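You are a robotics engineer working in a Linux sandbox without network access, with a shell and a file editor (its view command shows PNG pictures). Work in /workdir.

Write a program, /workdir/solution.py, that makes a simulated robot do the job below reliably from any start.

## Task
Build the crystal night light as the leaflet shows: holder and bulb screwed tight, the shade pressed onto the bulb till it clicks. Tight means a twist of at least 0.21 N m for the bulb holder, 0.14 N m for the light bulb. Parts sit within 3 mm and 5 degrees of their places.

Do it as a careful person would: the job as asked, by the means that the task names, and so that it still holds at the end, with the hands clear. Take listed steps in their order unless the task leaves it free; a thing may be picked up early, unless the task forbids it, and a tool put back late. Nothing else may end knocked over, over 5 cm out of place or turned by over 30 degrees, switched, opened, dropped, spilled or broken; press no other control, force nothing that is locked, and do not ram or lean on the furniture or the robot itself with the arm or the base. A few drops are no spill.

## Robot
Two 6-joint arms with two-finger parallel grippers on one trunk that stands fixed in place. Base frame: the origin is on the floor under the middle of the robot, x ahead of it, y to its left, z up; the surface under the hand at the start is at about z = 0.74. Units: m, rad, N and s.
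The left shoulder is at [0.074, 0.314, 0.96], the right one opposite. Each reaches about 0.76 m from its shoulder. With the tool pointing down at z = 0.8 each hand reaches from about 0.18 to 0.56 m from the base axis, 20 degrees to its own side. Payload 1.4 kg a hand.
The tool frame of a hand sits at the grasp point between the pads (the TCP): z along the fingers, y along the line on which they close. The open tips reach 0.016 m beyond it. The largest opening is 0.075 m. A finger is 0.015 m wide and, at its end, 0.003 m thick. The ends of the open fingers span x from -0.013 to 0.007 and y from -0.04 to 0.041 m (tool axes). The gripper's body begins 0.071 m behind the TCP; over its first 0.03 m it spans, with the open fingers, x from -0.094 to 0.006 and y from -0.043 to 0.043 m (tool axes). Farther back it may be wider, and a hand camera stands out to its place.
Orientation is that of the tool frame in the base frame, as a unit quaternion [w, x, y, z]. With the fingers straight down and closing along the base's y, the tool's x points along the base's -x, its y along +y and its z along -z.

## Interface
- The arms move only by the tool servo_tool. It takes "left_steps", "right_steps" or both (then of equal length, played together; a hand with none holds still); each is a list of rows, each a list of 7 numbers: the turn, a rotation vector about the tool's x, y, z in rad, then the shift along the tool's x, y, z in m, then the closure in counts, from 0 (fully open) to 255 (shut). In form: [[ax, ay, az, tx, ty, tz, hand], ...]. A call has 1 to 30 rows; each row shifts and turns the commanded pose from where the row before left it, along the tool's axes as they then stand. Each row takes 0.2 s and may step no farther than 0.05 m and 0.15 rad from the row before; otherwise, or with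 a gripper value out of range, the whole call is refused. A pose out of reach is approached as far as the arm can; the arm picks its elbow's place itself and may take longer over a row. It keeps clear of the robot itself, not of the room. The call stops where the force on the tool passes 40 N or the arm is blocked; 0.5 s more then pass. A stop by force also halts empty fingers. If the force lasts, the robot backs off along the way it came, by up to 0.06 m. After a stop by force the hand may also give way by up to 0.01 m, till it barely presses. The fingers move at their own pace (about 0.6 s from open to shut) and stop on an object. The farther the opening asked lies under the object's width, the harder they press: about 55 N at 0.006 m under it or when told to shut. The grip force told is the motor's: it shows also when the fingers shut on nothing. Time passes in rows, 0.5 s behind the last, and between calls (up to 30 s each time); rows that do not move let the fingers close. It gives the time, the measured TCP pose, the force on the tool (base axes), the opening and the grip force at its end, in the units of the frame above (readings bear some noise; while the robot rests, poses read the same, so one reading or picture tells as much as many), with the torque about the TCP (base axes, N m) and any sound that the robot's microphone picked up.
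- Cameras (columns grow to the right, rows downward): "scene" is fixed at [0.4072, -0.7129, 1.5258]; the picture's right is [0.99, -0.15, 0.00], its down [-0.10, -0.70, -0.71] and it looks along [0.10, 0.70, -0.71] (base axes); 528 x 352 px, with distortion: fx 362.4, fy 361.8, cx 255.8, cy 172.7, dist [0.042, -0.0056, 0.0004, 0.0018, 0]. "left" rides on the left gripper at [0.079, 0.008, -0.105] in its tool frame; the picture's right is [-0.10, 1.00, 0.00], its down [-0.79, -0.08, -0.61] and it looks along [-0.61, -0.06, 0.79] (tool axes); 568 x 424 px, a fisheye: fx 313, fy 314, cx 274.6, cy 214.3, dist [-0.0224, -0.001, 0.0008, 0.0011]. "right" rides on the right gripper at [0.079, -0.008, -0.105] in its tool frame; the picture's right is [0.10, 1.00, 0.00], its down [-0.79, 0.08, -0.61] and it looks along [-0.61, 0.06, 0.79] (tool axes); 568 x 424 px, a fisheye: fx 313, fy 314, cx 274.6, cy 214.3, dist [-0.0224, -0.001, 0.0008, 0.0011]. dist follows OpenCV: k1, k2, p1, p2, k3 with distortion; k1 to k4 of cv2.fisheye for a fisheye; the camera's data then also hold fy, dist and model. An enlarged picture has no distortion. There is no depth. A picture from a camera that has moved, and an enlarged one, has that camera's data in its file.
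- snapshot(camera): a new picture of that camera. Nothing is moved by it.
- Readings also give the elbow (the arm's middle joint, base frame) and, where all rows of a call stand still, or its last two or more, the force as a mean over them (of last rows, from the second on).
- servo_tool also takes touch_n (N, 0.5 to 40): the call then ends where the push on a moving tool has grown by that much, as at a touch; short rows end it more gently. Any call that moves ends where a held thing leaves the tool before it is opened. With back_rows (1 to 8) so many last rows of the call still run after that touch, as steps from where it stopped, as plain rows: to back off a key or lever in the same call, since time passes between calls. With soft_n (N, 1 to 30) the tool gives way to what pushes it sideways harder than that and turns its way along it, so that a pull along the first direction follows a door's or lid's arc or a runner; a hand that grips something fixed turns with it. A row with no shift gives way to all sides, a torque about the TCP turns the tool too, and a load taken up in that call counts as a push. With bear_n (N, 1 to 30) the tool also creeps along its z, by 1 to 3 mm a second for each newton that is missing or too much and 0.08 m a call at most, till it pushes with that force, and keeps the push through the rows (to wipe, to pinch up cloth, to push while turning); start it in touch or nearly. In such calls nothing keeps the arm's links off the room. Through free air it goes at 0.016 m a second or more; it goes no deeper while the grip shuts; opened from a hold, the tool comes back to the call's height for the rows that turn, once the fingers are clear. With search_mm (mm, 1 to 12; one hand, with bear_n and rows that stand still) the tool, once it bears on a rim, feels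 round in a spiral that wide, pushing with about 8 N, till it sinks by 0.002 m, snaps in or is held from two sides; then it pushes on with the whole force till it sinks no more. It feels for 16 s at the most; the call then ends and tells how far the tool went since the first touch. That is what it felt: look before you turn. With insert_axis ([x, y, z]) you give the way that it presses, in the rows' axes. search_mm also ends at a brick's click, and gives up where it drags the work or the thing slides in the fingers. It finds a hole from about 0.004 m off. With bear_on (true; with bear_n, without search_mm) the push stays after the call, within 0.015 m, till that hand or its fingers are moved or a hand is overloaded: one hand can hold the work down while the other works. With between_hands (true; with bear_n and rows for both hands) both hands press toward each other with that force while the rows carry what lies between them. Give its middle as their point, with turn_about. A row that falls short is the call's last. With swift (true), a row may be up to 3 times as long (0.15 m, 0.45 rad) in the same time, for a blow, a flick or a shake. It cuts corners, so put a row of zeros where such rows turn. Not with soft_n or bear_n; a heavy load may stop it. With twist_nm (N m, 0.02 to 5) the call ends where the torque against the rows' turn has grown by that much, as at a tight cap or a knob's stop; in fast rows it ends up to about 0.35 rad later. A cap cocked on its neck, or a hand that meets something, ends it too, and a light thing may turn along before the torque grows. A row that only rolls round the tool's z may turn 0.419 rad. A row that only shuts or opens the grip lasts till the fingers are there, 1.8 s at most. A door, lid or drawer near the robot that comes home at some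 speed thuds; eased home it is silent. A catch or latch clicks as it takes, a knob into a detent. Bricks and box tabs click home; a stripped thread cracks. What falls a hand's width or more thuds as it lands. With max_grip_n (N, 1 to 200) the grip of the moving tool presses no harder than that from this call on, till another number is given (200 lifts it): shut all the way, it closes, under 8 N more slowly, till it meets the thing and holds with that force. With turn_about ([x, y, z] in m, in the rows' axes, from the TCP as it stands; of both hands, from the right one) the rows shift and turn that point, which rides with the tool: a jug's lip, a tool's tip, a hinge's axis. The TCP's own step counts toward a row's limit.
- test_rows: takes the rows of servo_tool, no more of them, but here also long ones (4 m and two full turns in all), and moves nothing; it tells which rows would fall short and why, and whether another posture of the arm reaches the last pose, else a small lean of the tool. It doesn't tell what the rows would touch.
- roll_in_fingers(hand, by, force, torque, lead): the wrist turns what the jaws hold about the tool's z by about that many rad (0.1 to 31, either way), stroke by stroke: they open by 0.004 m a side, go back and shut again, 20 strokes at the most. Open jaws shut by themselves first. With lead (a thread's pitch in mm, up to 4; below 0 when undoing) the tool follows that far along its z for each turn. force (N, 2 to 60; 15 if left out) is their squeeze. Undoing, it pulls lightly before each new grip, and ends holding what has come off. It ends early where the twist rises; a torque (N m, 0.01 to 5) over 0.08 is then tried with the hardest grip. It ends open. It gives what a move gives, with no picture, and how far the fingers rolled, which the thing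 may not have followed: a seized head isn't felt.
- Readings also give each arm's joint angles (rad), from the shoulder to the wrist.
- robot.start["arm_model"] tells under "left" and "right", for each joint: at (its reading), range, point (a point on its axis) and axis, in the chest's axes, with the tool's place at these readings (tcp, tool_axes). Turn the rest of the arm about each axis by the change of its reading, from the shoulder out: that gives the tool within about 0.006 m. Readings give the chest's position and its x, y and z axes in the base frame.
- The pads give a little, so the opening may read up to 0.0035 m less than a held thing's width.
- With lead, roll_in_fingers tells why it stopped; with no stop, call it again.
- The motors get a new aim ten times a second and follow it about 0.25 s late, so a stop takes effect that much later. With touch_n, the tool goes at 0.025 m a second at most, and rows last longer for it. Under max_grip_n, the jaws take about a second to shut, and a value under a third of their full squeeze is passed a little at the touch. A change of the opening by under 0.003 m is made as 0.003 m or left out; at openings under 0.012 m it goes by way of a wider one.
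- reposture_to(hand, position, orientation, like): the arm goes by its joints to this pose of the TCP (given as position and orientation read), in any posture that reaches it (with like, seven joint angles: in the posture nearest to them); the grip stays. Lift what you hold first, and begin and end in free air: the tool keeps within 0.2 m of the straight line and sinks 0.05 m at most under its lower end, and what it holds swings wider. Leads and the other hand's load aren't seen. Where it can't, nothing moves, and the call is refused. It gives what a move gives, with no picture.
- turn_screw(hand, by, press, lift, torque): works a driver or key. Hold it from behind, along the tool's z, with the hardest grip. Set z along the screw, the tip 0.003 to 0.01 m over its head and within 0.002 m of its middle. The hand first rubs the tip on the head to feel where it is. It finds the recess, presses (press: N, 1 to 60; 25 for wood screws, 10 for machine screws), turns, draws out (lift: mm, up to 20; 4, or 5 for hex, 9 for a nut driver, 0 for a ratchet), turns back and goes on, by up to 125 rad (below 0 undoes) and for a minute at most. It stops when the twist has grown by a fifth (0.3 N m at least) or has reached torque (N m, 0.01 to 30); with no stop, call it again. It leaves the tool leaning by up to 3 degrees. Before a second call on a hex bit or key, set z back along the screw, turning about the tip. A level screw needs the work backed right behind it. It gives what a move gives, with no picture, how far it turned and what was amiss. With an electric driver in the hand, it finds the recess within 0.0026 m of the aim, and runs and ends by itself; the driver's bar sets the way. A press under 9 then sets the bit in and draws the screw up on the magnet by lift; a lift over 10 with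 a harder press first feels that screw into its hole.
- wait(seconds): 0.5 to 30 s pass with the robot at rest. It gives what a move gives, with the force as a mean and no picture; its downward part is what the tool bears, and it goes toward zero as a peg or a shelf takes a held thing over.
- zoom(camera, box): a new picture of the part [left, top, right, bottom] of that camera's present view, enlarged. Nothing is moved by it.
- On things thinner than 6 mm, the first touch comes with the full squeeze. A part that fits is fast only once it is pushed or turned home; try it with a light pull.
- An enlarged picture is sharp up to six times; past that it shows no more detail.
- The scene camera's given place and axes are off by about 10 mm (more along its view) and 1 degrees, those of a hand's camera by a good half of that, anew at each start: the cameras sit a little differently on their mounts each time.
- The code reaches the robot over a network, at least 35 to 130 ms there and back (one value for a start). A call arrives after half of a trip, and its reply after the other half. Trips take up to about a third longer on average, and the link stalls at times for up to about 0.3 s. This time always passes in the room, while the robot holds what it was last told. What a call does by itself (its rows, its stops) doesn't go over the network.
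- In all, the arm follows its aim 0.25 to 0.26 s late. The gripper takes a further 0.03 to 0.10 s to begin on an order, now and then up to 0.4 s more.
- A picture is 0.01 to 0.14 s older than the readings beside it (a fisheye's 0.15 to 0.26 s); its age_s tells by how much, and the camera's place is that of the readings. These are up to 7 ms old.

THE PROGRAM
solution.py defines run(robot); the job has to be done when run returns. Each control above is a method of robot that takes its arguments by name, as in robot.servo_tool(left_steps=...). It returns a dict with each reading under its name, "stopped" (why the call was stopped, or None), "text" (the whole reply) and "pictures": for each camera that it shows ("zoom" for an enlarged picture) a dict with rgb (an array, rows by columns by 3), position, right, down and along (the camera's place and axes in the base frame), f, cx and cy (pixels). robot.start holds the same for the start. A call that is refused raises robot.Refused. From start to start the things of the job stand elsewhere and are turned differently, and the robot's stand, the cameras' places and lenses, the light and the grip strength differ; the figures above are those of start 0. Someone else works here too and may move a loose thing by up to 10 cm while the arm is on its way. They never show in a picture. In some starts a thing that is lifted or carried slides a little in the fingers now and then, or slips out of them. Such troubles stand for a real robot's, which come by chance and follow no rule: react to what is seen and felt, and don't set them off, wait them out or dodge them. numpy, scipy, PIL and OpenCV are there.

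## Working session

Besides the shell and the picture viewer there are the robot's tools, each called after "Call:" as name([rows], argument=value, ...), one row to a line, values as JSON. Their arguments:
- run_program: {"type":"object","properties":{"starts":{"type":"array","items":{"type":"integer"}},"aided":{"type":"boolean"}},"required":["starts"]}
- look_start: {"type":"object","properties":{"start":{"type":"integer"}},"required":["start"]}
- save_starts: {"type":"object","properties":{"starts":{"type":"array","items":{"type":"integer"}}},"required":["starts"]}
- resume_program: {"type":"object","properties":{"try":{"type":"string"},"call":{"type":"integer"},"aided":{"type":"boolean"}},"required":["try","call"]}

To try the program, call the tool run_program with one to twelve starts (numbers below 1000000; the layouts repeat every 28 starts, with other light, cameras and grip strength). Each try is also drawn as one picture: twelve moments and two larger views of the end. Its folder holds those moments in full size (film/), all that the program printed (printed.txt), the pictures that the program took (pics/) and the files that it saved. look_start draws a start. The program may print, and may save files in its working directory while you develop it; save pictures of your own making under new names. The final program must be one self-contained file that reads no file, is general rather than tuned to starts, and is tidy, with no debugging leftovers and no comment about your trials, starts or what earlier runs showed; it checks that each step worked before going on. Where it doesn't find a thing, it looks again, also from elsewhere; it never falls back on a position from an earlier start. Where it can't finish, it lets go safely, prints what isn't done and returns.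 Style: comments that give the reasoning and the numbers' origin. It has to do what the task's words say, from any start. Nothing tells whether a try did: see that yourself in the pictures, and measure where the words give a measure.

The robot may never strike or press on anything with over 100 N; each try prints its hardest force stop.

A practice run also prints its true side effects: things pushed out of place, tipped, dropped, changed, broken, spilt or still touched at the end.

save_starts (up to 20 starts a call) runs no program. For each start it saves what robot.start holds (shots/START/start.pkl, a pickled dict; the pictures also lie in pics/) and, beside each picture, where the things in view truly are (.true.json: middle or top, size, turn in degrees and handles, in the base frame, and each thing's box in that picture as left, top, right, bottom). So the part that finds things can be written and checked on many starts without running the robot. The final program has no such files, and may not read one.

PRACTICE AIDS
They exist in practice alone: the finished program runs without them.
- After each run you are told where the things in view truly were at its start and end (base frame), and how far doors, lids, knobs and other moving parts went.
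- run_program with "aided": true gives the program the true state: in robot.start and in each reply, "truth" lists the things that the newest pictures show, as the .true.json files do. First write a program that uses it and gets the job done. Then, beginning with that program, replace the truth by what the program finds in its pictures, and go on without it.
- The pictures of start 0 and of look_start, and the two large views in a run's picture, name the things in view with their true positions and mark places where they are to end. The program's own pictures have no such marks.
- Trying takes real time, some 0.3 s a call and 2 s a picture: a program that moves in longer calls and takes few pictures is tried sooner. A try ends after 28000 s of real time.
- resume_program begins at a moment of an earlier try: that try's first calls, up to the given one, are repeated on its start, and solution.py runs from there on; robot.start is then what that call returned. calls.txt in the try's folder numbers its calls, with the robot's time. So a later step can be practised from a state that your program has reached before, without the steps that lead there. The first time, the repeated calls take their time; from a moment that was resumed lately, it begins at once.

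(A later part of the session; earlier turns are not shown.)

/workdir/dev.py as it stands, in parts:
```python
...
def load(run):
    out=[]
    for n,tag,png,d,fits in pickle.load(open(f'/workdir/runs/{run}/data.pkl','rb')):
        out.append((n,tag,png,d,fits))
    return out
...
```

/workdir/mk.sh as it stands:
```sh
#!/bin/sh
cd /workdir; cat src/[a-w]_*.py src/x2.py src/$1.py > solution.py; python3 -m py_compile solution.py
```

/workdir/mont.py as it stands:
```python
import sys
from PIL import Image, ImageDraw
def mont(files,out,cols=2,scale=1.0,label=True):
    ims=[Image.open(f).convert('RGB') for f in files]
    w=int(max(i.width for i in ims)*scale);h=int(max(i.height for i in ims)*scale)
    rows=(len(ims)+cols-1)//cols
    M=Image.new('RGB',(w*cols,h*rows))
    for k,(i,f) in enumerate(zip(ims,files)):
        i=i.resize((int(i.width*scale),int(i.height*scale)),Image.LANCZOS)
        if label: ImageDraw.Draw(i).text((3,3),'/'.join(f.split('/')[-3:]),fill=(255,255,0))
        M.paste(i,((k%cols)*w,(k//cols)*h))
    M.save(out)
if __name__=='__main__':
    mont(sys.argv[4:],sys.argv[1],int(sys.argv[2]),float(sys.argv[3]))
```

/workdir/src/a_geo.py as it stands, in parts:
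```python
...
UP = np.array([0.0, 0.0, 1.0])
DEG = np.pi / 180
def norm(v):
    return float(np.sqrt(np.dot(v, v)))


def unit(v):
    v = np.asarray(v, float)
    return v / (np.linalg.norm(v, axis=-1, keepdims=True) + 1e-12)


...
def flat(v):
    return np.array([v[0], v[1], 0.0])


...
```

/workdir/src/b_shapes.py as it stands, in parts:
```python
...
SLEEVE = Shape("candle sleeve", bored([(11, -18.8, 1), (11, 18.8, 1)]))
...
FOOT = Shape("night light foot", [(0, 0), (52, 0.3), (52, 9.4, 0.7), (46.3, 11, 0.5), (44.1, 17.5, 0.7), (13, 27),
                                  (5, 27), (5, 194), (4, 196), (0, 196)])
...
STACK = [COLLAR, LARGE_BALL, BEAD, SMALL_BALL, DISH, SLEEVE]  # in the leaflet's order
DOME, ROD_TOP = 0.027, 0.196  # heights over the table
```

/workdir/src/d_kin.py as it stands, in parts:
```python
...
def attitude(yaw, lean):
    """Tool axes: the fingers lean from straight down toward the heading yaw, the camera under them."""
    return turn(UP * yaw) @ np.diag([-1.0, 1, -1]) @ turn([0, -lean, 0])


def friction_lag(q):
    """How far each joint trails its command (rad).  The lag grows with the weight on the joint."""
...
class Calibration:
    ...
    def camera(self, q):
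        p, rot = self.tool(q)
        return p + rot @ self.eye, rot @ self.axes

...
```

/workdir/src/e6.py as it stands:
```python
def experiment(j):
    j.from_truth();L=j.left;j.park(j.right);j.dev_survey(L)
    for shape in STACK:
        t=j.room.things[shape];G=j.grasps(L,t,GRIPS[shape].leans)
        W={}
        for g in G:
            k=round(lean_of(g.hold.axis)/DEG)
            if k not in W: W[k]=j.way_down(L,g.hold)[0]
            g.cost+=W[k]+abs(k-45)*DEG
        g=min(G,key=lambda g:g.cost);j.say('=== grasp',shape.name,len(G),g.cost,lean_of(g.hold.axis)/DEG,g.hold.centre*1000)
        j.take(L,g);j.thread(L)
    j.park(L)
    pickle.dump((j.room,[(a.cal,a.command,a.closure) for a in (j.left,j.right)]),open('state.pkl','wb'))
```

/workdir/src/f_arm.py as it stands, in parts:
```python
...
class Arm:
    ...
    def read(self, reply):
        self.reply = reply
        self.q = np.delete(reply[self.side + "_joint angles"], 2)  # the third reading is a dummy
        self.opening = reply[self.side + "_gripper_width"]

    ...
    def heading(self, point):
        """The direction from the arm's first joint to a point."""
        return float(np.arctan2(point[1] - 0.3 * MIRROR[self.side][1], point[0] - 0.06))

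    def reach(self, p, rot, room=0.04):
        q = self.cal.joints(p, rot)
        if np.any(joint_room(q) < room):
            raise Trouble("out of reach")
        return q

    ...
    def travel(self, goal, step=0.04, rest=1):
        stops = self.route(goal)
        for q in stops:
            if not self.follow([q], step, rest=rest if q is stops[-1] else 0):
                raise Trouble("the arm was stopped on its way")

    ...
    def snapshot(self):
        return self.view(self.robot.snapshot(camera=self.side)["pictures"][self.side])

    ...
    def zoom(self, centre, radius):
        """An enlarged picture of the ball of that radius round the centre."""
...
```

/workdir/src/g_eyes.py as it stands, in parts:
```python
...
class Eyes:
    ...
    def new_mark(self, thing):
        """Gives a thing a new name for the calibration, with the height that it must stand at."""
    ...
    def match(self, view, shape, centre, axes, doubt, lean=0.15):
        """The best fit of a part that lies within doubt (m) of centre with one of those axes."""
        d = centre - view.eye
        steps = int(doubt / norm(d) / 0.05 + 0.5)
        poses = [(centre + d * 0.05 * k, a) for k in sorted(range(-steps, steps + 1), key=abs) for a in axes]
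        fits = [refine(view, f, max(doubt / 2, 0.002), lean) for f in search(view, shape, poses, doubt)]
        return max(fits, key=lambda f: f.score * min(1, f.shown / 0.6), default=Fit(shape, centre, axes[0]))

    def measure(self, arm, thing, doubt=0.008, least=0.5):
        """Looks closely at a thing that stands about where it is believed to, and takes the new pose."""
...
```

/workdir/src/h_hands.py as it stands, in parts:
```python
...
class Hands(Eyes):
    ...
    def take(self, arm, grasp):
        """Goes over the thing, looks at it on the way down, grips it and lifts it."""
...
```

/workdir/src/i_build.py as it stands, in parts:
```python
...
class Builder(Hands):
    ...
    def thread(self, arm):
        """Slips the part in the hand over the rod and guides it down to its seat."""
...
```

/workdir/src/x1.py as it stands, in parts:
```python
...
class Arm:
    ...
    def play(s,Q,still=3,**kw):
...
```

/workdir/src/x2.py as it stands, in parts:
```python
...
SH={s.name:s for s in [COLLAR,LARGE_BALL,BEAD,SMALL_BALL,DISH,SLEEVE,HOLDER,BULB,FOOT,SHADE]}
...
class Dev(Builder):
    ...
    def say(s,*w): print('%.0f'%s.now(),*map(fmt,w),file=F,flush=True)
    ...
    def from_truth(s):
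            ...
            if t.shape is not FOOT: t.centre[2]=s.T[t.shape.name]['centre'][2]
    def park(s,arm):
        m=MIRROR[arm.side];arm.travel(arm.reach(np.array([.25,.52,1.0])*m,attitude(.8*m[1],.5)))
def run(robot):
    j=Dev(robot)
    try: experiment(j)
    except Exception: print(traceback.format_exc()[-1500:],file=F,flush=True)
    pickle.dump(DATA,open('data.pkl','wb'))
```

View /workdir/runs/014_start5/film.png

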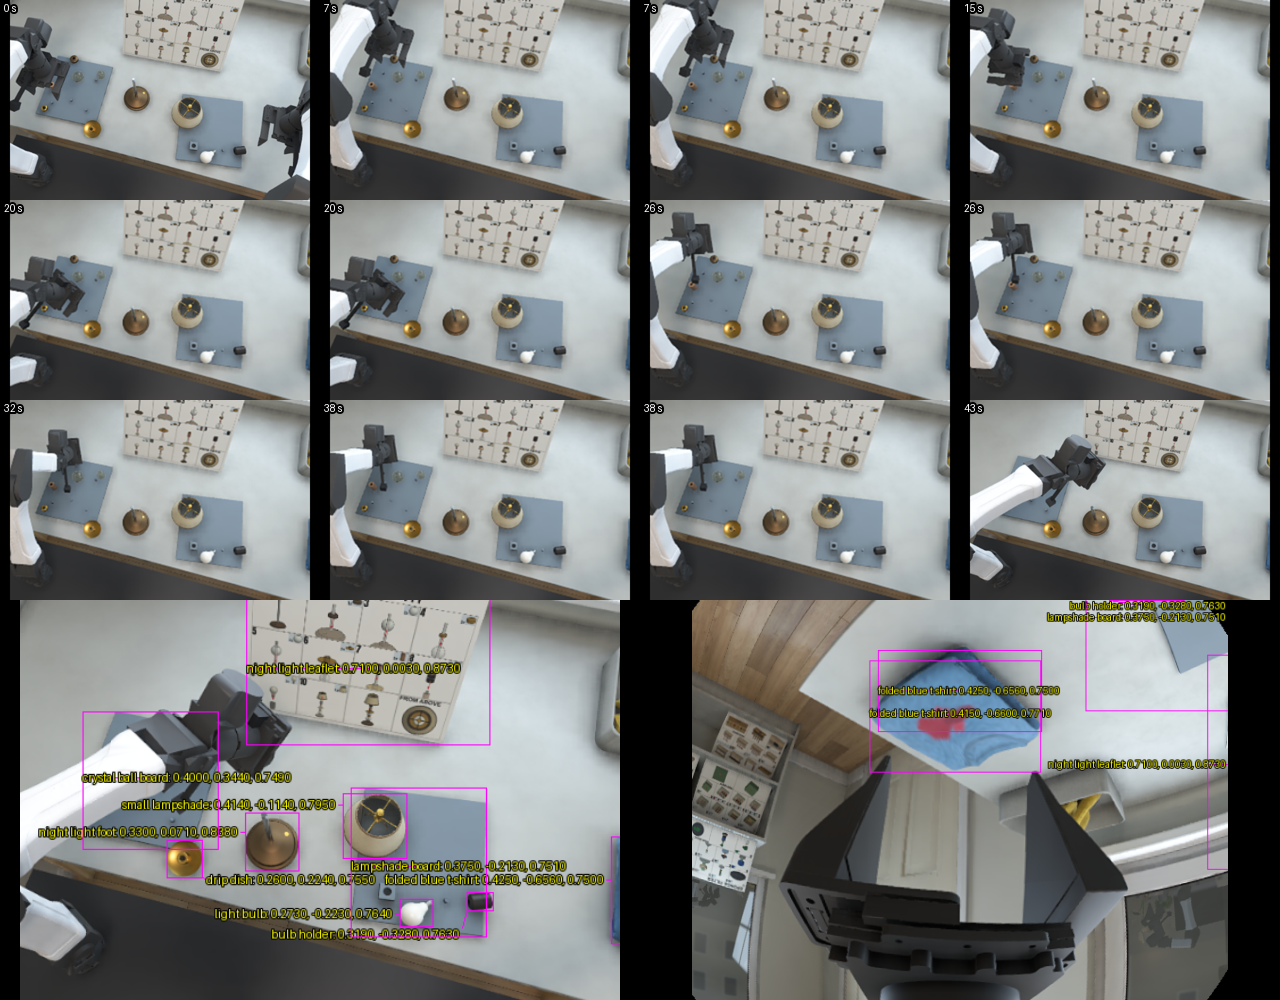

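```bash
cd /workdir && python3 mont.py v/a.png 3 0.6 runs/014_start5/d00{4,5,6,7,8,9}.jpg; sed -n 1,24p runs/014_start5/calls.txt | tr '\n' ';'
```

```text
1 2.2 s servo_tool;2 3.6 s servo_tool;3 3.6 s snapshot;4 4.0 s zoom;5 4.3 s zoom;6 4.4 s zoom;7 6.5 s servo_tool;8 6.6 s snapshot;9 9.8 s servo_tool;10 9.8 s snapshot;11 15.1 s servo_tool;12 15.1 s snapshot;13 17.9 s servo_tool;14 18.0 s snapshot;15 20.4 s servo_tool;16 20.4 s snapshot;17 22.9 s servo_tool;18 22.9 s snapshot;19 26.4 s servo_tool;20 27.7 s servo_tool;21 27.8 s zoom;22 29.3 s servo_tool;23 29.4 s zoom;24 30.7 s servo_tool;
```

View /workdir/v/a.png

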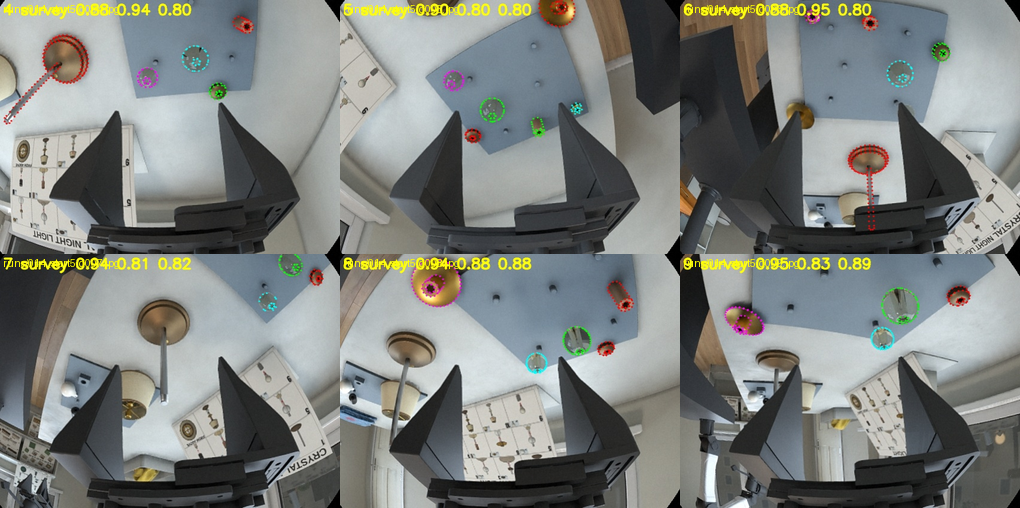

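```bash
cd /workdir && python3 - <<'E'
p='/workdir/src/x2.py';s=open(p).read()
s=s.replace("    def park(s,arm):","""    def retruth(s):
        for t in s.robot.snapshot(camera='scene')['truth']:
            th=s.room.things.get(SH.get(t['name']))
            if th and th.mark and norm(flat(th.centre-t['centre']))>.012:
                s.say('MOVED',t['name']);th.centre[:2]=t['centre'][:2];s.new_mark(th)
    def park(s,arm):""")
s=s.replace("    pickle.dump(DATA,open('data.pkl','wb'))","    pickle.dump(DATA,open('data.pkl','wb'));pickle.dump(MOVES,open('moves.pkl','wb'))")
s=s.replace("def run(robot):","""MOVES=[];_send=Arm.send
def send(s,commands,rest=1,**o):
    q0,c0=s.q,s.command;ok=_send(s,commands,rest,**o);MOVES.append(dict(side=s.side,t=s.reply['time'],q0=q0,c0=c0,q=s.q,c=s.command,n=len(commands),rest=rest,goal=getattr(s,'goal',None),ok=ok,held=s.held is not None));s.goal=None
    if not ok: print('  STOP',s.reply['text'][:300].replace('\\n',' ') if not s.reply['stopped'] else s.reply['stopped'],file=F,flush=True)
    return ok
Arm.send=send;_follow=Arm.follow
def follow(s,path,*a,**o): s.goal=path[-1];return _follow(s,path,*a,**o)
Arm.follow=follow
def run(robot):""")
open(p,'w').write(s)
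p='/workdir/src/e6.py';s=open(p).read()
s=s.replace("        t=j.room.things[shape];G","        j.retruth();t=j.room.things[shape];G").replace("j.take(L,g);j.thread(L)","""j.take(L,g)
        try: j.thread(L)
        except Lost as e:
            if e.shape is not FOOT: raise
            j.retruth();j.thread(L)""")
open(p,'w').write(s)
E
./mk.sh e6
```

```text
(no output)
```

Call:
run_program(starts=[5], aided=true)

```text
start 5: the program ran to its end; ended at 292 s after 271 calls; force stops 0; side effects: none; picture: runs/015_start5/film.png
truly, at the start (base frame, m): night light foot middle [0.426, 0.094, 0.838], turned 46.0 degrees; bronze collar middle [0.524, 0.394, 0.754], turned -17.0 degrees; large crystal ball middle [0.447, 0.344, 0.769], turned -70.0 degrees; brass bead middle [0.293, 0.43, 0.754], turned -107.0 degrees; small crystal ball middle [0.48, 0.259, 0.764], turned 177.0 degrees; drip dish middle [0.26, 0.224, 0.755], turned 35.0 degrees; candle sleeve middle [0.384, 0.426, 0.767], turned 55.0 degrees; bulb holder middle [0.319, -0.328, 0.763], turned 21.0 degrees; light bulb middle [0.273, -0.223, 0.764], turned -134.0 degrees; small lampshade middle [0.414, -0.114, 0.795], turned -111.0 degrees; crystal ball board middle [0.4, 0.344, 0.749], turned -88.0 degrees; lampshade board middle [0.375, -0.213, 0.751], turned -83.0 degrees; folded blue t-shirt middle [0.415, -0.66, 0.771], turned -89.0 degrees; folded blue t-shirt middle [0.425, -0.656, 0.75], turned -91.0 degrees
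truly, at the end (base frame, m): night light foot middle [0.428, 0.093, 0.838], turned 46.0 degrees; bronze collar middle [0.428, 0.093, 0.77], turned -75.0 degrees; large crystal ball middle [0.428, 0.093, 0.797], turned -105.0 degrees; brass bead middle [0.429, 0.093, 0.824], turned 165.0 degrees; small crystal ball middle [0.428, 0.092, 0.846], turned 147.0 degrees; drip dish middle [0.428, 0.093, 0.874], turned 104.0 degrees; candle sleeve middle [0.428, 0.092, 0.904], turned -6.0 degrees; bulb holder middle [0.319, -0.328, 0.763], turned 21.0 degrees; light bulb middle [0.273, -0.223, 0.764], turned -134.0 degrees; small lampshade middle [0.414, -0.114, 0.795], turned -111.0 degrees; folded blue t-shirt middle [0.415, -0.66, 0.771], turned -89.0 degrees; folded blue t-shirt middle [0.425, -0.656, 0.75], turned -91.0 degrees; crystal ball board middle [0.401, 0.344, 0.749], turned -88.0 degrees; lampshade board middle [0.375, -0.213, 0.751], turned -83.0 degrees
```

```bash
cd /workdir && tail -n +12 runs/015_start5/log.txt | grep -v "measure\| hold " | cut -c1-130 | sed 's/  */ /g' | head -100
```

```text
23 === grasp bronze collar 244 1.615 40 [ 2. 0. 13.4]
35 at grasp 3.993 [-3.15 -0.94 -2.27]
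37 gripped 0.0329 14.7 [-4.37 -0.88 14.05] [ 2. 0. 13.4]
38 way 0.12 0 0.002
42 #15 rod 0.92/0.91 rod [-0.02 0.41 0.11] [-0. 0.01 1. ]
44 #17 rod 0.86/0.70 rod [ 1.55 1.4 -0.39] [0.01 0. 1. ]
48 step 0.003 [-1.5 -1.14 -1.61] 2.077 [ 1.18 -1.45 0.92]
54 step -0.001 [-0.84 0.74 -2.3 ] 3.747 [-0.98 0.67 -3.55]
57 step -0.005 [-0.96 0.66 -1.77] 0.9915 [ 0.06 0.14 -0.98]
57 TRUTH t foot [0.426, 0.094, 0.838] t0 y46; collar [0.426, 0.094, 0.935] t1 y-67;
59 down -0.015 [-0.04 0.19 -0.24] [0.1, -1.4, 0.2]
61 down -0.056 [-1.4 0.91 -2.39] [0.3, -0.8, 0.4]
64 pivot 15 [-2.39 1.72 -7.7 ] 0.0327
64 TRUTH t foot [0.426, 0.094, 0.838] t0 y46; collar [0.426, 0.094, 0.877] t3 y-75;
67 seat [-0.04 -1.22 1.28] [-2.4, 1.8, 2.3] 0.0327
70 TRUTH t foot [0.429, 0.093, 0.838] t0 y46; collar [0.428, 0.093, 0.77] t0 y-75;
70 === grasp large crystal ball 895 0.1244 45 [-2. -0. 4.]
82 at grasp 1.526 [1.19 0.37 0.88]
84 gripped 0.0446 15.1 [1.68 0.18 3.25] [-2. -0. 4.]
86 way 0.12 0 0.002
90 #26 rod 0.89/0.96 rod [ 2.97 -0.9 0.72] [-0.01 0.01 1. ]
92 #28 rod 0.89/0.75 rod [ 0.92 -0.33 0.22] [-0.01 0.01 1. ]
96 step 0.003 [-0.19 0.18 -2.54] 4.115 [-2.38 0.2 -3.35]
100 step -0.001 [-1.99 -0.1 -1.78] 2.594 [-1.78 -0.02 -1.89]
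105 step -0.005 [-1.82 0.11 -4.1 ] 2.56 [-1.52 -0.4 -2.02]
105 TRUTH t foot [0.429, 0.093, 0.838] t0 y46; l ball [0.427, 0.093, 0.95] t2 y-108;
107 down -0.015 [-1.4 0.44 -4.04] [0.8, 0.2, 0.3]
110 down -0.071 [-1.9 -0.2 -3.87] [0.5, -0.4, 0.0]
113 pivot 13 [-1.29 2.4 -7.19] 0.0443
113 TRUTH t foot [0.428, 0.093, 0.838] t0 y46; l ball [0.428, 0.093, 0.877] t1 y-105;
116 seat [-3.19 0.31 -3.57] [1.8, -0.2, -0.5] 0.0443
119 TRUTH t foot [0.428, 0.093, 0.838] t0 y46; l ball [0.429, 0.093, 0.797] t0 y-105;
119 === grasp brass bead 251 1.634 20 [ 1.74 0. 13.44]
131 at grasp 0.8274 [-0.21 0.8 0.01]
133 gripped 0.0232 14.2 [ 1.78 -0.72 13.15] [ 1.74 0. 13.44]
134 way 0.12 0 0.002
139 #37 rod 0.89/1.00 rod [ 2.27 -1.49 1.89] [0. 0.01 1. ]
140 #39 rod 0.94/0.84 rod [ 1.83 3.24 -0.26] [-0.01 0.01 1. ]
145 step 0.003 [-0.51 -1.06 -0.76] 1.499 [ 1.17 -0.6 0.72]
149 step -0.001 [-0.3 -0.17 -2.8 ] 1.269 [1.08 0.56 0.35]
152 step -0.005 [ 0.1 -0.83 0.82] 0.6652 [-0.34 -0.5 -0.27]
152 TRUTH t foot [0.428, 0.093, 0.838] t0 y46; s bead [0.429, 0.093, 0.936] t0 y168;
153 down -0.015 [-1.24 -1.37 -1.15] [-0.3, -0.1, 0.0]
155 down -0.056 [-0.38 -0.68 -1.26] [-0.1, -0.4, 0.5]
160 pivot 34 [-1.1 0.1 -6.08] 0.023
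160 TRUTH t foot [0.428, 0.093, 0.838] t0 y46; s bead [0.428, 0.093, 0.879] t6 y165;
163 seat [-0.99 -3.36 0.92] [0.0, -0.4, 1.2] 0.023
165 TRUTH t foot [0.428, 0.093, 0.838] t0 y46; s bead [0.429, 0.093, 0.824] t0 y165;
165 === grasp small crystal ball 798 0.2832 40 [-2. 0. 4.]
175 at grasp 0.9213 [ 0.8 -0.46 0. ]
177 gripped 0.0359 14.3 [ 1.39 -0.51 2.97] [-2. 0. 4.]
178 way 0.12 0 0.002
182 #48 rod 0.86/1.00 rod [ 2.34 -1.71 0.69] [-0.01 0.02 1. ]
184 #50 rod 0.89/0.74 rod [ 1.3 1.89 -0.84] [-0. 0.01 1. ]
188 step 0.003 [-0.32 -2.48 0.2 ] 2.86 [-2.03 -0.03 -2.01]
193 step -0.001 [0.73 0.44 1.91] 2.599 [-1.03 0.33 -2.36]
194 step -0.005 [-0.43 0.38 0.05] 0.577 [-0.43 0.38 0.05]
194 TRUTH t foot [0.428, 0.093, 0.838] t0 y46; l ball [0.428, 0.093, 0.946] t0 y148;
195 down -0.015 [-1.08 -0.95 -0.79] [0.1, -0.5, 0.6]
198 down -0.0665 [-1.02 0.89 -2. ] [-0.7, -0.3, 0.4]
201 pivot 9 [-0.85 0.2 -5.01] 0.0362
201 TRUTH t foot [0.428, 0.093, 0.838] t0 y46; l ball [0.428, 0.093, 0.879] t1 y148;
203 seat [-0.6 -0.33 -1.83] [0.4, 0.6, 1.3] 0.0362
205 TRUTH t foot [0.428, 0.093, 0.838] t0 y46; l ball [0.429, 0.092, 0.846] t0 y147;
205 === grasp drip dish 53 3.887 45 [ 2.83 0. 12.83]
217 at grasp 3.641 [3.58 0.07 0.68]
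218 gripped 0.0211 11.6 [ 1.7 -4.09 13.05] [ 2.83 0. 12.83]
220 way 0.12 0 0.002
225 #59 rod 0.89/0.90 rod [ 2.64 -0.98 -0.45] [-0. 0.01 1. ]
227 #61 rod 0.83/0.73 rod [1.25 1.88 0.19] [-0. 0.01 1. ]
231 step 0.003 [-0.25 -1.5 0.65] 2.343 [-1.2 -0.75 -1.87]
235 step -0.001 [1.01 0.39 0.78] 1.126 [-0.92 -0.33 -0.57]
239 step -0.005 [ 0.39 -1.08 -0.54] 0.5072 [-0.32 0.34 0.2 ]
239 TRUTH t foot [0.428, 0.093, 0.838] t0 y46; p dish [0.428, 0.093, 0.941] t1 y104;
240 down -0.015 [-0.02 -0.89 1.49] [-2.6, 0.2, 2.4]
242 down -0.061 [ 0.13 -1.02 -0.19] [-0.3, 0.5, 0.6]
244 seat [-0.91 0.13 -0.82] [-0.2, -0.7, 1.4] 0.0211
246 TRUTH t foot [0.428, 0.093, 0.838] t0 y46; p dish [0.429, 0.093, 0.874] t0 y104;
246 === grasp candle sleeve 909 0.2264 40 [ 0.57 -0. 7.06]
258 at grasp 2.881 [1.59 2.13 1.12]
260 gripped 0.0213 15.5 [ 3.23 -1.04 6.32] [ 0.57 -0. 7.06]
261 way 0.12 0 0.002
266 #69 rod 0.69/1.00 rod [ 2.25 -0.2 4.66] [-0.01 0.02 1. ]
267 #71 rod 0.67/0.82 rod [ 0.77 -0.92 1.38] [-0.01 0.01 1. ]
272 step 0.003 [ 2.04 -0.62 -0.61] 3.441 [-2.31 0.68 -2.46]
276 step -0.001 [ 1.28 -0.2 0.4 ] 4.883 [-2.84 1.74 -3.57]
281 step -0.005 [ 0.92 -0.93 1.21] 2.611 [-1.46 0.58 -2.08]
281 TRUTH t foot [0.428, 0.093, 0.838] t0 y46; sleeve [0.427, 0.093, 0.953] t1 y-5;
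282 down -0.015 [-0.09 0.19 0.72] [-0.9, -0.4, 1.5]
284 down -0.046 [-0.42 -0.17 -1.5 ] [-0.2, 0.7, 0.7]
285 seat [ 1.64 -0.48 -2.05] [1.6, -1.6, -0.2] 0.0213
287 TRUTH t foot [0.428, 0.093, 0.838] t0 y46; sleeve [0.428, 0.092, 0.904] t0 y-6;
Traceback (most recent call last):
 File "solution.py", line 1203, in run
 try: experiment(j)
 ~~~~~~~~~~^^^
 File "solution.py", line 1222, in experiment
 pickle.dump((j.room,[(a.cal,a.command,a.closure) for a in (j.left,j.right)]),open('state.pkl','wb'))
 ~~~~~~~~~~~^^^^^^^^^^^^^^^^^^^^^^^^^^^^^^^^^^^^^^^^^^^^^^^^^^^^^^^^^^^^^^^^^^^^^^^^^^^^^^^^^^^^^^^^^
_pickle.PicklingError: Can't pickle <class '<run_path>.Room'>: import of module '<run_path>' failed
```

```bash
cd /workdir && cat > t14.py <<'E'
exec(open('dev.py').read())
M=pickle.load(open(sys.argv[1]+'/moves.pkl','rb'))
np.set_printoptions(precision=0,suppress=True,linewidth=200,formatter={'float':lambda x:'%4.0f'%x})
for m in M:
    if float(sys.argv[2])<m['t']<float(sys.argv[3]) and m['side']=='left':
        g=m['goal'] if m['goal'] is not None else m['q0']
        print('%3.0f'%m['t'],m['n'],'want',(g-m['q0'])*1e3,'err',(m['q']-g)*1e3,'lead',(m['c']-m['q'])*1e3)
print(friction_lag(m['q'])*1e3)
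E
python3 t14.py runs/015_start5 26 60
```

```text
 26 11 want [ 233  261 -158 -731  701 1573] err [  -8    0    3    3  -21  -36] lead [  12   18  -19  -33   33   46]
 28 2 want [   8  117   65 -189   21   36] err [  -8    3    8   -6   -7   -6] lead [  12   16    8  -23   19   16]
 29 3 want [  16   85    9  -98   12   11] err [  -4   -5    5   -7    7    5] lead [   8   21   11  -22   12   11]
 31 2 want [   4   39   -3  -30   -7   -5] err [  -2    1    3   -3    0   -0] lead [   9   20  -19  -20  -12  -10]
 32 1 want [   5    6   -6   -1    2    3] err [   2   -0   -1   -6    2    0] lead [   7   20  -17  -13   10   10]
 33 1 want [  -2    0    1    6   -2   -0] err [  -3   -0   -1    5   -2    0] lead [  -1   20  -17   25  -10   10]
 34 1 want [   3    0    1   -5    2   -0] err [   0   -0   -3   -2    2    2] lead [   4   20  -15  -27   10    8]
 35 1 want [  -0    0    3    2   -2   -2] err [   0    1    3   10   -2   -2] lead [   4   19   13   20  -10   -8]
 37 0 want [   0    0    0    0    0    0] err [   0    0    1    7    2   -1] lead [   4   19   12   13  -12   -7]
 38 3 want [  -0 -115  -25  140   -0   -0] err [   0    0    8   15   -3    0] lead [   4  -19  -24   14   -9   -7]
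 41 10 want [ 711 -474 -252  698  -90 -110] err [  -1   -1   16   -2   -1    8] lead [   5  -13  -32   31  -11  -18]
 42 1 want [   1    8   68  -89    1   -8] err [   1   -6   23  -10   -1   -4] lead [   3   20   -7  -19  -11  -14]
 44 2 want [  -3   13   22  -40   -1    3] err [  -2    6    6   -4   -1   -1] lead [  -2   14   10  -25   -9   11]
 46 2 want [  -4    2   23  -36   -2   -4] err [   4    2    3   -0   -1    2] lead [  -8   13   13  -29   -9  -12]
 46 1 want [  -4   -2   -3    0    1   -2] err [   2   -0    1   -7    0   -0] lead [ -10  -14  -17  -22  -10  -11]
 48 1 want [  -2    0   -1    7   -0    0] err [   2   -0    1   10    0   -0] lead [ -12  -14  -17   19  -10  -11]
 48 1 want [  -2    0   -1  -10   -0    0] err [   2   -0    1   -9    0   -0] lead [  -6  -14  -17  -20  -10  -11]
 51 7 want [  -2    4   12   -7   -0    0] err [  -0   -2   11   -9    0   -3] lead [  -6   16    5  -10  -10   -8]
 52 1 want [   0    2  -11    9   -0    3] err [  -0    1    9   -5   -1   -1] lead [  -6   15  -25   34   -9   11]
 53 1 want [   0   -1   -9    5    1    1] err [  -0    5   -3    9    0   -1] lead [  -6   11  -23   25  -10   11]
 54 1 want [   0   -5    3   -9   -0    1] err [  -0    3    8   -5    0   -0] lead [  -6  -17    8  -24  -10   10]
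 54 1 want [   0    1    4  -11   -0    0] err [  -0   -3   10   -7    0   -0] lead [  -6  -15    6  -17  -10   10]
 56 1 want [   0    3  -10    7   -0    0] err [  -0    1   10   -7    0    2] lead [  -6   13  -26   36  -10    8]
 56 1 want [   0   -1  -10    7   -0   -2] err [  -0    6   -6   14    0   -1] lead [  -6    8  -20   22  -10   -9]
 57 1 want [   0   -6    6  -14   -0    1] err [  -0    4   -3    4    0   -1] lead [  -6  -19   19  -33  -10   -9]
 59 3 want [   0    6   33  -44   -0    1] err [  -0    1   -1    2    0   -1] lead [  -6   13   17  -31  -10   -9]
[   4   10   16   24   12   10]
```

```bash
cd /workdir && python3 t14.py runs/015_start5 136 147; python3 mont.py v/a.png 4 0.55 runs/015_start5/d0{37,39,48,50,59,61,69,71}.jpg; python3 - <<'E'
exec(open('/workdir/dev.py').read())
for e in load('015_start5'):
    if e[1]=='rod': print(e[0],e[4][0][1]*1000,e[3]['q']*1000)
E
ls runs/015_start5/pics | tail -2; cat runs/015_start5/pics/$(ls runs/015_start5/pics | grep 'zoom.json' | tail -1)
```

```text
136 8 want [ 499 -325 -519  476 -130 -331] err [   0   -3    7   -3    8   17] lead [   4   -6  -23   32  -20  -27]
139 6 want [ 551  653 -621  319   -5    9] err [   2   -2   19    1  -12   -0] lead [   2   19  -35   20   -8   10]
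140 2 want [  -2   11   14  -44   12    1] err [  -3    3    4   -2   -5   -1] lead [  -1   16   12  -19   17   10]
142 2 want [  -6   -0   28  -32    1   -8] err [   3    0    3   -3    2    1] lead [  -7   16    9  -18   14  -11]
143 1 want [  -3   -0   -3    3   -2   -1] err [  -1    0    5   -3   -1   -1] lead [  -7   16  -21   24  -11   -9]
144 1 want [   1   -0   -5    3    1    1] err [  -1    0    5    4   -1    1] lead [  -7   16  -25   20  -11  -11]
145 1 want [   1   -0   -5   -4    1   -1] err [  -1    0   -2   -3   -1   -1] lead [  -7   16  -23  -18  -11   -9]
146 4 want [   1    0   17  -13    1    1] err [  -1    2    9   -8   -3   -1] lead [  -7   14    7  -10   -9   -9]
[   4   10   16   24   12   10]
15 [428.63  95.23 935.87] [ 519.95   29.89 1915.22  462.85 1527.38  -42.41]
17 [430.18  96.63 935.48] [ 514.79   49.8  1943.41  419.2  1526.97  -40.33]
26 [431.62  93.92 936.48] [ 517.85    1.   1965.91  358.65 1538.96  -39.72]
28 [432.54  93.58 936.7 ] [ 518.39   -1.08 2024.17  268.25 1546.04  -45.31]
37 [430.92  93.34 937.65] [ 511.54  346.6  1425.18  975.   1495.53  -39.79]
39 [432.75  96.58 937.39] [ 505.58  360.27 1445.1   927.22 1504.07  -40.32]
48 [430.99  93.11 936.44] [ 522.46   24.49 1910.89  409.98 1533.71  -41.79]
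50 [432.29  95.   935.6 ] [ 516.16   62.02 1928.12  378.46 1522.11  -39.9 ]
59 [431.29  93.85 935.31] [ 531.16  -69.28 2056.21  280.8  1550.8   -43.69]
61 [432.53  95.72 935.49] [ 525.94  -47.33 2084.23  227.52 1551.32  -46.04]
69 [430.9   94.62 940.42] [ 510.11   34.71 1882.56  439.41 1516.83  -38.61]
71 [431.67  93.71 941.79] [ 511.43   36.04 1915.56  387.17 1518.45  -35.67]
301_zoom.json
301_zoom.png
{"position": [0.285, 0.1837, 0.9482], "right": [0.5963, 0.8004, 0.0616], "down": [0.0074, -0.0822, 0.9966], "along": [0.8027, -0.5939, -0.0549], "f": 1473.2, "cx": 231.5, "cy": 409.5, "age_s": 0.209}
```

View /workdir/v/a.png

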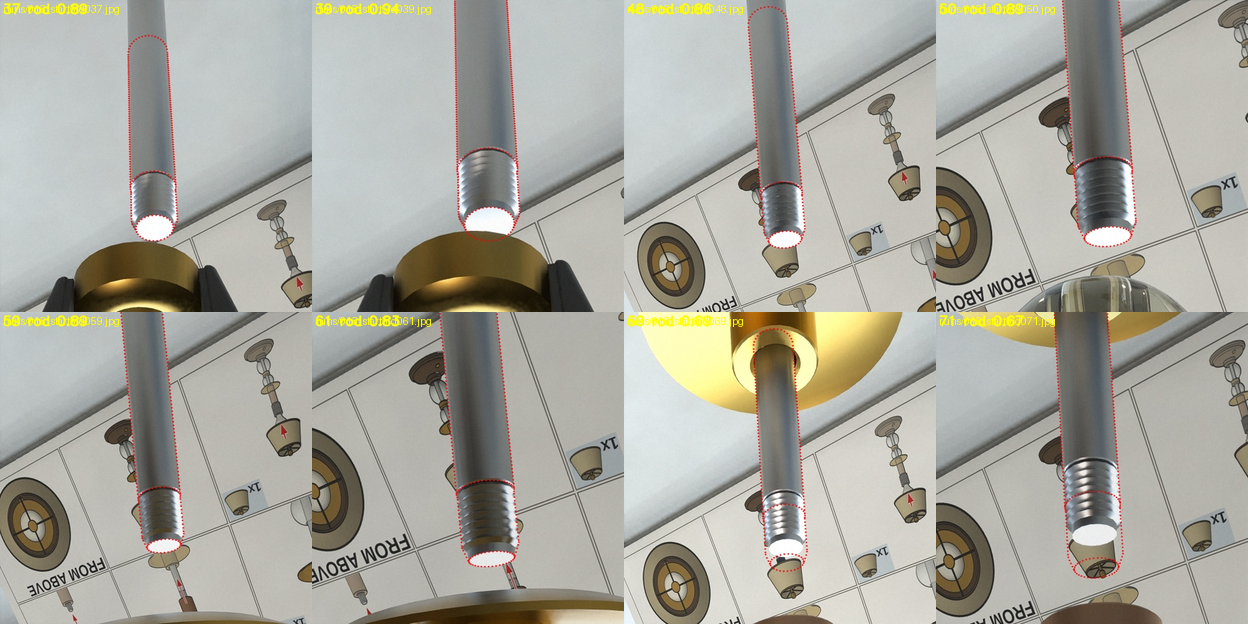

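```bash
cd /workdir && sed -i 's/^DOME, ROD_TOP = 0.027/DOME, ROD_TOP = 0.024/' src/b_shapes.py && cat > src/e10.py <<'E'
def experiment(j):
    j.from_truth();L=j.left;j.park(j.right);out=[]
    t=j.room.things[SLEEVE]
    for lean,off in ((35,.06),):
        rot=attitude(j.left.heading(t.centre)+.3,lean*DEG);L.travel(L.reach(t.centre+off*UP,rot),rest=3)
        j.measure(L,t,.03,.2);t.mark=None;c0=L.command.copy()
        for k in range(6):
            e=np.eye(6)[k];lag=friction_lag(L.q)[k];base=L.q[k]
            def go(x,n=2):
                c=L.command.copy();c[k]=x;L.send(list(np.linspace(L.command,c,n+1)[1:]),rest=1)
            go(base-.05);go(base+lag+.012,4);top=L.command[k]
            seq=[top]+list(top-2*lag*.7-np.arange(7)*.005);seq+=list(seq[-1]+2*lag*.7+np.arange(7)*.005)
            for x in seq:
                go(x);v=L.zoom(t.centre,.025);f=j.match(v,SLEEVE,t.centre,[t.axis],.006);out.append((k,L.command.copy(),v.q,v.axes.T@(f.centre-v.eye),f.score))
    pickle.dump((L.cal.mount_place,L.cal.mount_axes,t.centre,out),open('play.pkl','wb'))
E
./mk.sh e10
```

```text
(no output)
```

Call:
run_program(starts=[8,15], aided=true)

```text
start 8: the program ran to its end; ended at 146 s after 195 calls; force stops 0; side effects: none; picture: runs/016_start8/film.png
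truly, at the start (base frame, m): night light foot middle [0.53, 0.094, 0.838], turned -116.0 degrees; bronze collar middle [0.535, 0.335, 0.754], turned -48.0 degrees; large crystal ball middle [0.451, 0.425, 0.769], turned -22.0 degrees; brass bead middle [0.399, 0.213, 0.754], turned 62.0 degrees; small crystal ball middle [0.368, 0.277, 0.764], turned -73.0 degrees; drip dish middle [0.275, 0.381, 0.757], turned -95.0 degrees; candle sleeve middle [0.541, 0.258, 0.767], turned 160.0 degrees; bulb holder middle [0.282, -0.124, 0.763], turned -94.0 degrees; light bulb middle [0.415, -0.092, 0.764], turned 97.0 degrees; small lampshade middle [0.416, -0.19, 0.795], turned -22.0 degrees; crystal ball board middle [0.416, 0.314, 0.749], turned -87.0 degrees; lampshade board middle [0.39, -0.127, 0.751], turned -95.0 degrees
truly, at the end (base frame, m): night light foot middle [0.53, 0.094, 0.838], turned -116.0 degrees; bronze collar middle [0.535, 0.335, 0.754], turned -48.0 degrees; large crystal ball middle [0.451, 0.425, 0.769], turned -22.0 degrees; brass bead middle [0.399, 0.213, 0.754], turned 62.0 degrees; small crystal ball middle [0.368, 0.277, 0.764], turned -73.0 degrees; drip dish middle [0.275, 0.381, 0.757], turned -95.0 degrees; candle sleeve middle [0.541, 0.258, 0.767], turned 160.0 degrees; bulb holder middle [0.282, -0.124, 0.763], turned -94.0 degrees; light bulb middle [0.415, -0.092, 0.764], turned 97.0 degrees; small lampshade middle [0.416, -0.19, 0.795], turned -22.0 degrees; crystal ball board middle [0.416, 0.314, 0.749], turned -87.0 degrees; night light leaflet middle [0.733, 0.088, 0.873], turned -96.0 degrees; folded blue t-shirt middle [0.415, -0.66, 0.771], turned -89.0 degrees; folded blue t-shirt middle [0.425, -0.656, 0.75],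 turned -91.0 degrees; lampshade board middle [0.39, -0.127, 0.751], turned -95.0 degrees

start 15: the program ran to its end; ended at 155 s after 195 calls; force stops 0; side effects: none; picture: runs/016_start15/film.png
truly, at the start (base frame, m): night light foot middle [0.56, -0.061, 0.838], turned 53.0 degrees; bronze collar middle [0.467, 0.182, 0.754], turned -134.0 degrees; large crystal ball middle [0.554, 0.228, 0.769], turned -175.0 degrees; brass bead middle [0.48, 0.329, 0.75], turned -32.0 degrees; small crystal ball middle [0.538, 0.132, 0.764], turned -84.0 degrees; drip dish middle [0.404, 0.259, 0.759], turned 0.0 degrees; candle sleeve middle [0.397, 0.361, 0.759], turned 0.0 degrees; bulb holder middle [0.511, -0.227, 0.763], turned -75.0 degrees; light bulb middle [0.402, -0.22, 0.756], turned 47.0 degrees; small lampshade middle [0.491, -0.368, 0.795], turned -121.0 degrees; lampshade board middle [0.476, -0.356, 0.751], turned -76.0 degrees; folded blue t-shirt middle [0.465, -0.76, 0.771], turned -89.0 degrees; crystal ball board middle [0.445, 0.197, 0.749], turned -84.0 degrees; folded blue t-shirt middle [0.475, -0.755, 0.75], turned -91.0 degrees
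truly, at the end (base frame, m): night light foot middle [0.56, -0.061, 0.838], turned 53.0 degrees; bronze collar middle [0.467, 0.182, 0.754], turned -134.0 degrees; large crystal ball middle [0.554, 0.228, 0.769], turned -175.0 degrees; brass bead middle [0.48, 0.329, 0.75], turned -32.0 degrees; small crystal ball middle [0.538, 0.132, 0.764], turned -84.0 degrees; drip dish middle [0.404, 0.259, 0.759], turned 0.0 degrees; candle sleeve middle [0.459, 0.394, 0.759], turned -1.0 degrees; bulb holder middle [0.511, -0.227, 0.763], turned -75.0 degrees; light bulb middle [0.402, -0.22, 0.756], turned 47.0 degrees; small lampshade middle [0.491, -0.368, 0.795], turned -121.0 degrees; crystal ball board middle [0.445, 0.197, 0.749], turned -84.0 degrees; lampshade board middle [0.476, -0.356, 0.751], turned -76.0 degrees; folded blue t-shirt middle [0.465, -0.76, 0.771], turned -89.0 degrees; folded blue t-shirt middle [0.475, -0.755, 0.75], turned -91.0 degrees
```

```bash
cd /workdir && cat > t15.py <<'E'
exec(open('dev.py').read())
np.set_printoptions(linewidth=200,formatter={'float':lambda x:'%5.1f'%x})
for r in sys.argv[1:]:
    mp,mR,c,out=pickle.load(open(f'runs/{r}/play.pkl','rb'));cal=Calibration('left',mp,mR)
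    for k in range(6):
        O=[o for o in out if o[0]==k];q0=O[0][2];e,A=cal.camera(q0);P=e+A@O[0][3];T=[]
        for _,cmd,q,d,sc in O:
            def ray(x): e,A=cal.camera(q+np.eye(6)[k]*x);return unit(A.T@(P-e))
            J=(ray(.001)-ray(0))/.001;T.append(J@(unit(d)-ray(0))/(J@J))
        print(r,k,'score %.2f'%min(o[4] for o in O),'lag %.0f'%(friction_lag(q0)[k]*1e3));print('  q   ',np.array([o[2][k]-q0[k] for o in O])*1e3);print('  lead',np.array([o[1][k]-o[2][k] for o in O])*1e3);print('  true-q',np.array(T)*1e3)
E
python3 t15.py 016_start8
```

```text
016_start8 0 score 0.82 lag 4
  q    [  0.0  -1.8  -5.2  -5.7  -9.5 -15.5 -20.4 -27.8 -25.3 -24.1 -21.2 -18.1 -12.9  -9.8  -4.3]
  lead [  4.3   0.5  -1.1  -5.6  -6.8  -5.8  -5.9  -3.4  -0.3   3.5   5.6   7.4   7.2   9.2   8.6]
  true-q [ -0.0   2.0   5.2   5.8   5.8   6.5   6.5   6.5   4.0   2.5   0.0  -1.7  -0.6  -0.6  -0.2]
016_start8 1 score 0.83 lag 20
  q    [  0.0  -1.5  -1.7  -2.0  -2.6  -2.0  -2.5  -3.3  -2.1  -2.0  -1.7  -1.8  -1.3  -1.1  -0.6]
  lead [ 23.0  -4.1  -8.9 -13.6 -17.9 -23.6 -28.1 -32.3  -4.9  -0.0   4.7   9.7  14.3  19.1  23.6]
  true-q [ -0.0   1.2   2.1   2.3   2.8   2.7   3.3   2.7   1.6   1.2   1.2   1.2   1.1   0.7   0.4]
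016_start8 2 score 0.83 lag 16
  q    [  0.0  -1.3  -2.1  -6.3 -11.0 -14.6 -25.3 -31.6 -23.7 -23.5 -21.8 -14.0 -10.9  -5.1   0.4]
  lead [  8.7 -12.5 -16.7 -17.5 -17.7 -19.1 -13.5 -12.1   2.3   7.2  10.5   7.7   9.5   8.8   8.2]
  true-q [ -0.0   0.6   0.7   1.1   1.6   1.7   2.1   1.9   1.5   1.6   0.9  -0.2   0.7   0.4   0.4]
016_start8 3 score 0.84 lag 25
  q    [  0.0  -1.2  -9.3  -9.4 -18.0 -17.9 -23.1 -23.4 -22.7 -20.2 -19.9  -8.1  -7.9  -7.8  -0.3]
  lead [ 17.6 -16.4 -13.3 -18.2 -14.6 -19.7 -19.5 -24.2  10.3  12.8  17.5  10.7  15.5  20.5  18.0]
  true-q [  0.0   0.5   2.6   2.1   2.2   1.8   2.8   2.8   1.9   1.2   1.8  -1.1   0.8   0.1   0.5]
016_start8 4 score 0.85 lag 12
  q    [  0.0  -0.7  -2.0  -2.7 -12.4 -12.4 -16.1 -29.6 -27.2 -27.8 -21.2 -15.4  -8.2  -7.9  -1.9]
  lead [ 12.3  -3.8  -7.5 -11.8  -7.1 -12.1 -13.4  -4.9   9.5  15.0  13.5  12.7  10.5  15.2  14.2]
  true-q [  0.0   2.3   1.4   3.2   2.6   4.1   3.5   2.2   1.7  -2.9   0.1  -1.4   0.2  -1.0  -1.0]
016_start8 5 score 0.85 lag 10
  q    [  0.0  -0.5  -1.3  -1.4  -4.1  -7.6 -12.0 -15.4 -15.1 -13.9 -13.8 -10.3  -7.6  -2.9   2.9]
  lead [ 13.6   0.1  -4.1  -9.0 -11.3 -12.8 -13.4 -15.0  -1.3   2.5   7.4   8.9  11.2  11.5  10.7]
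  true-q [ -0.0   4.0  -3.2  -3.1  -6.5  -2.2  -3.3  -5.2   4.2  -2.3  -2.4  -0.7  -8.1  -8.3  10.4]
```

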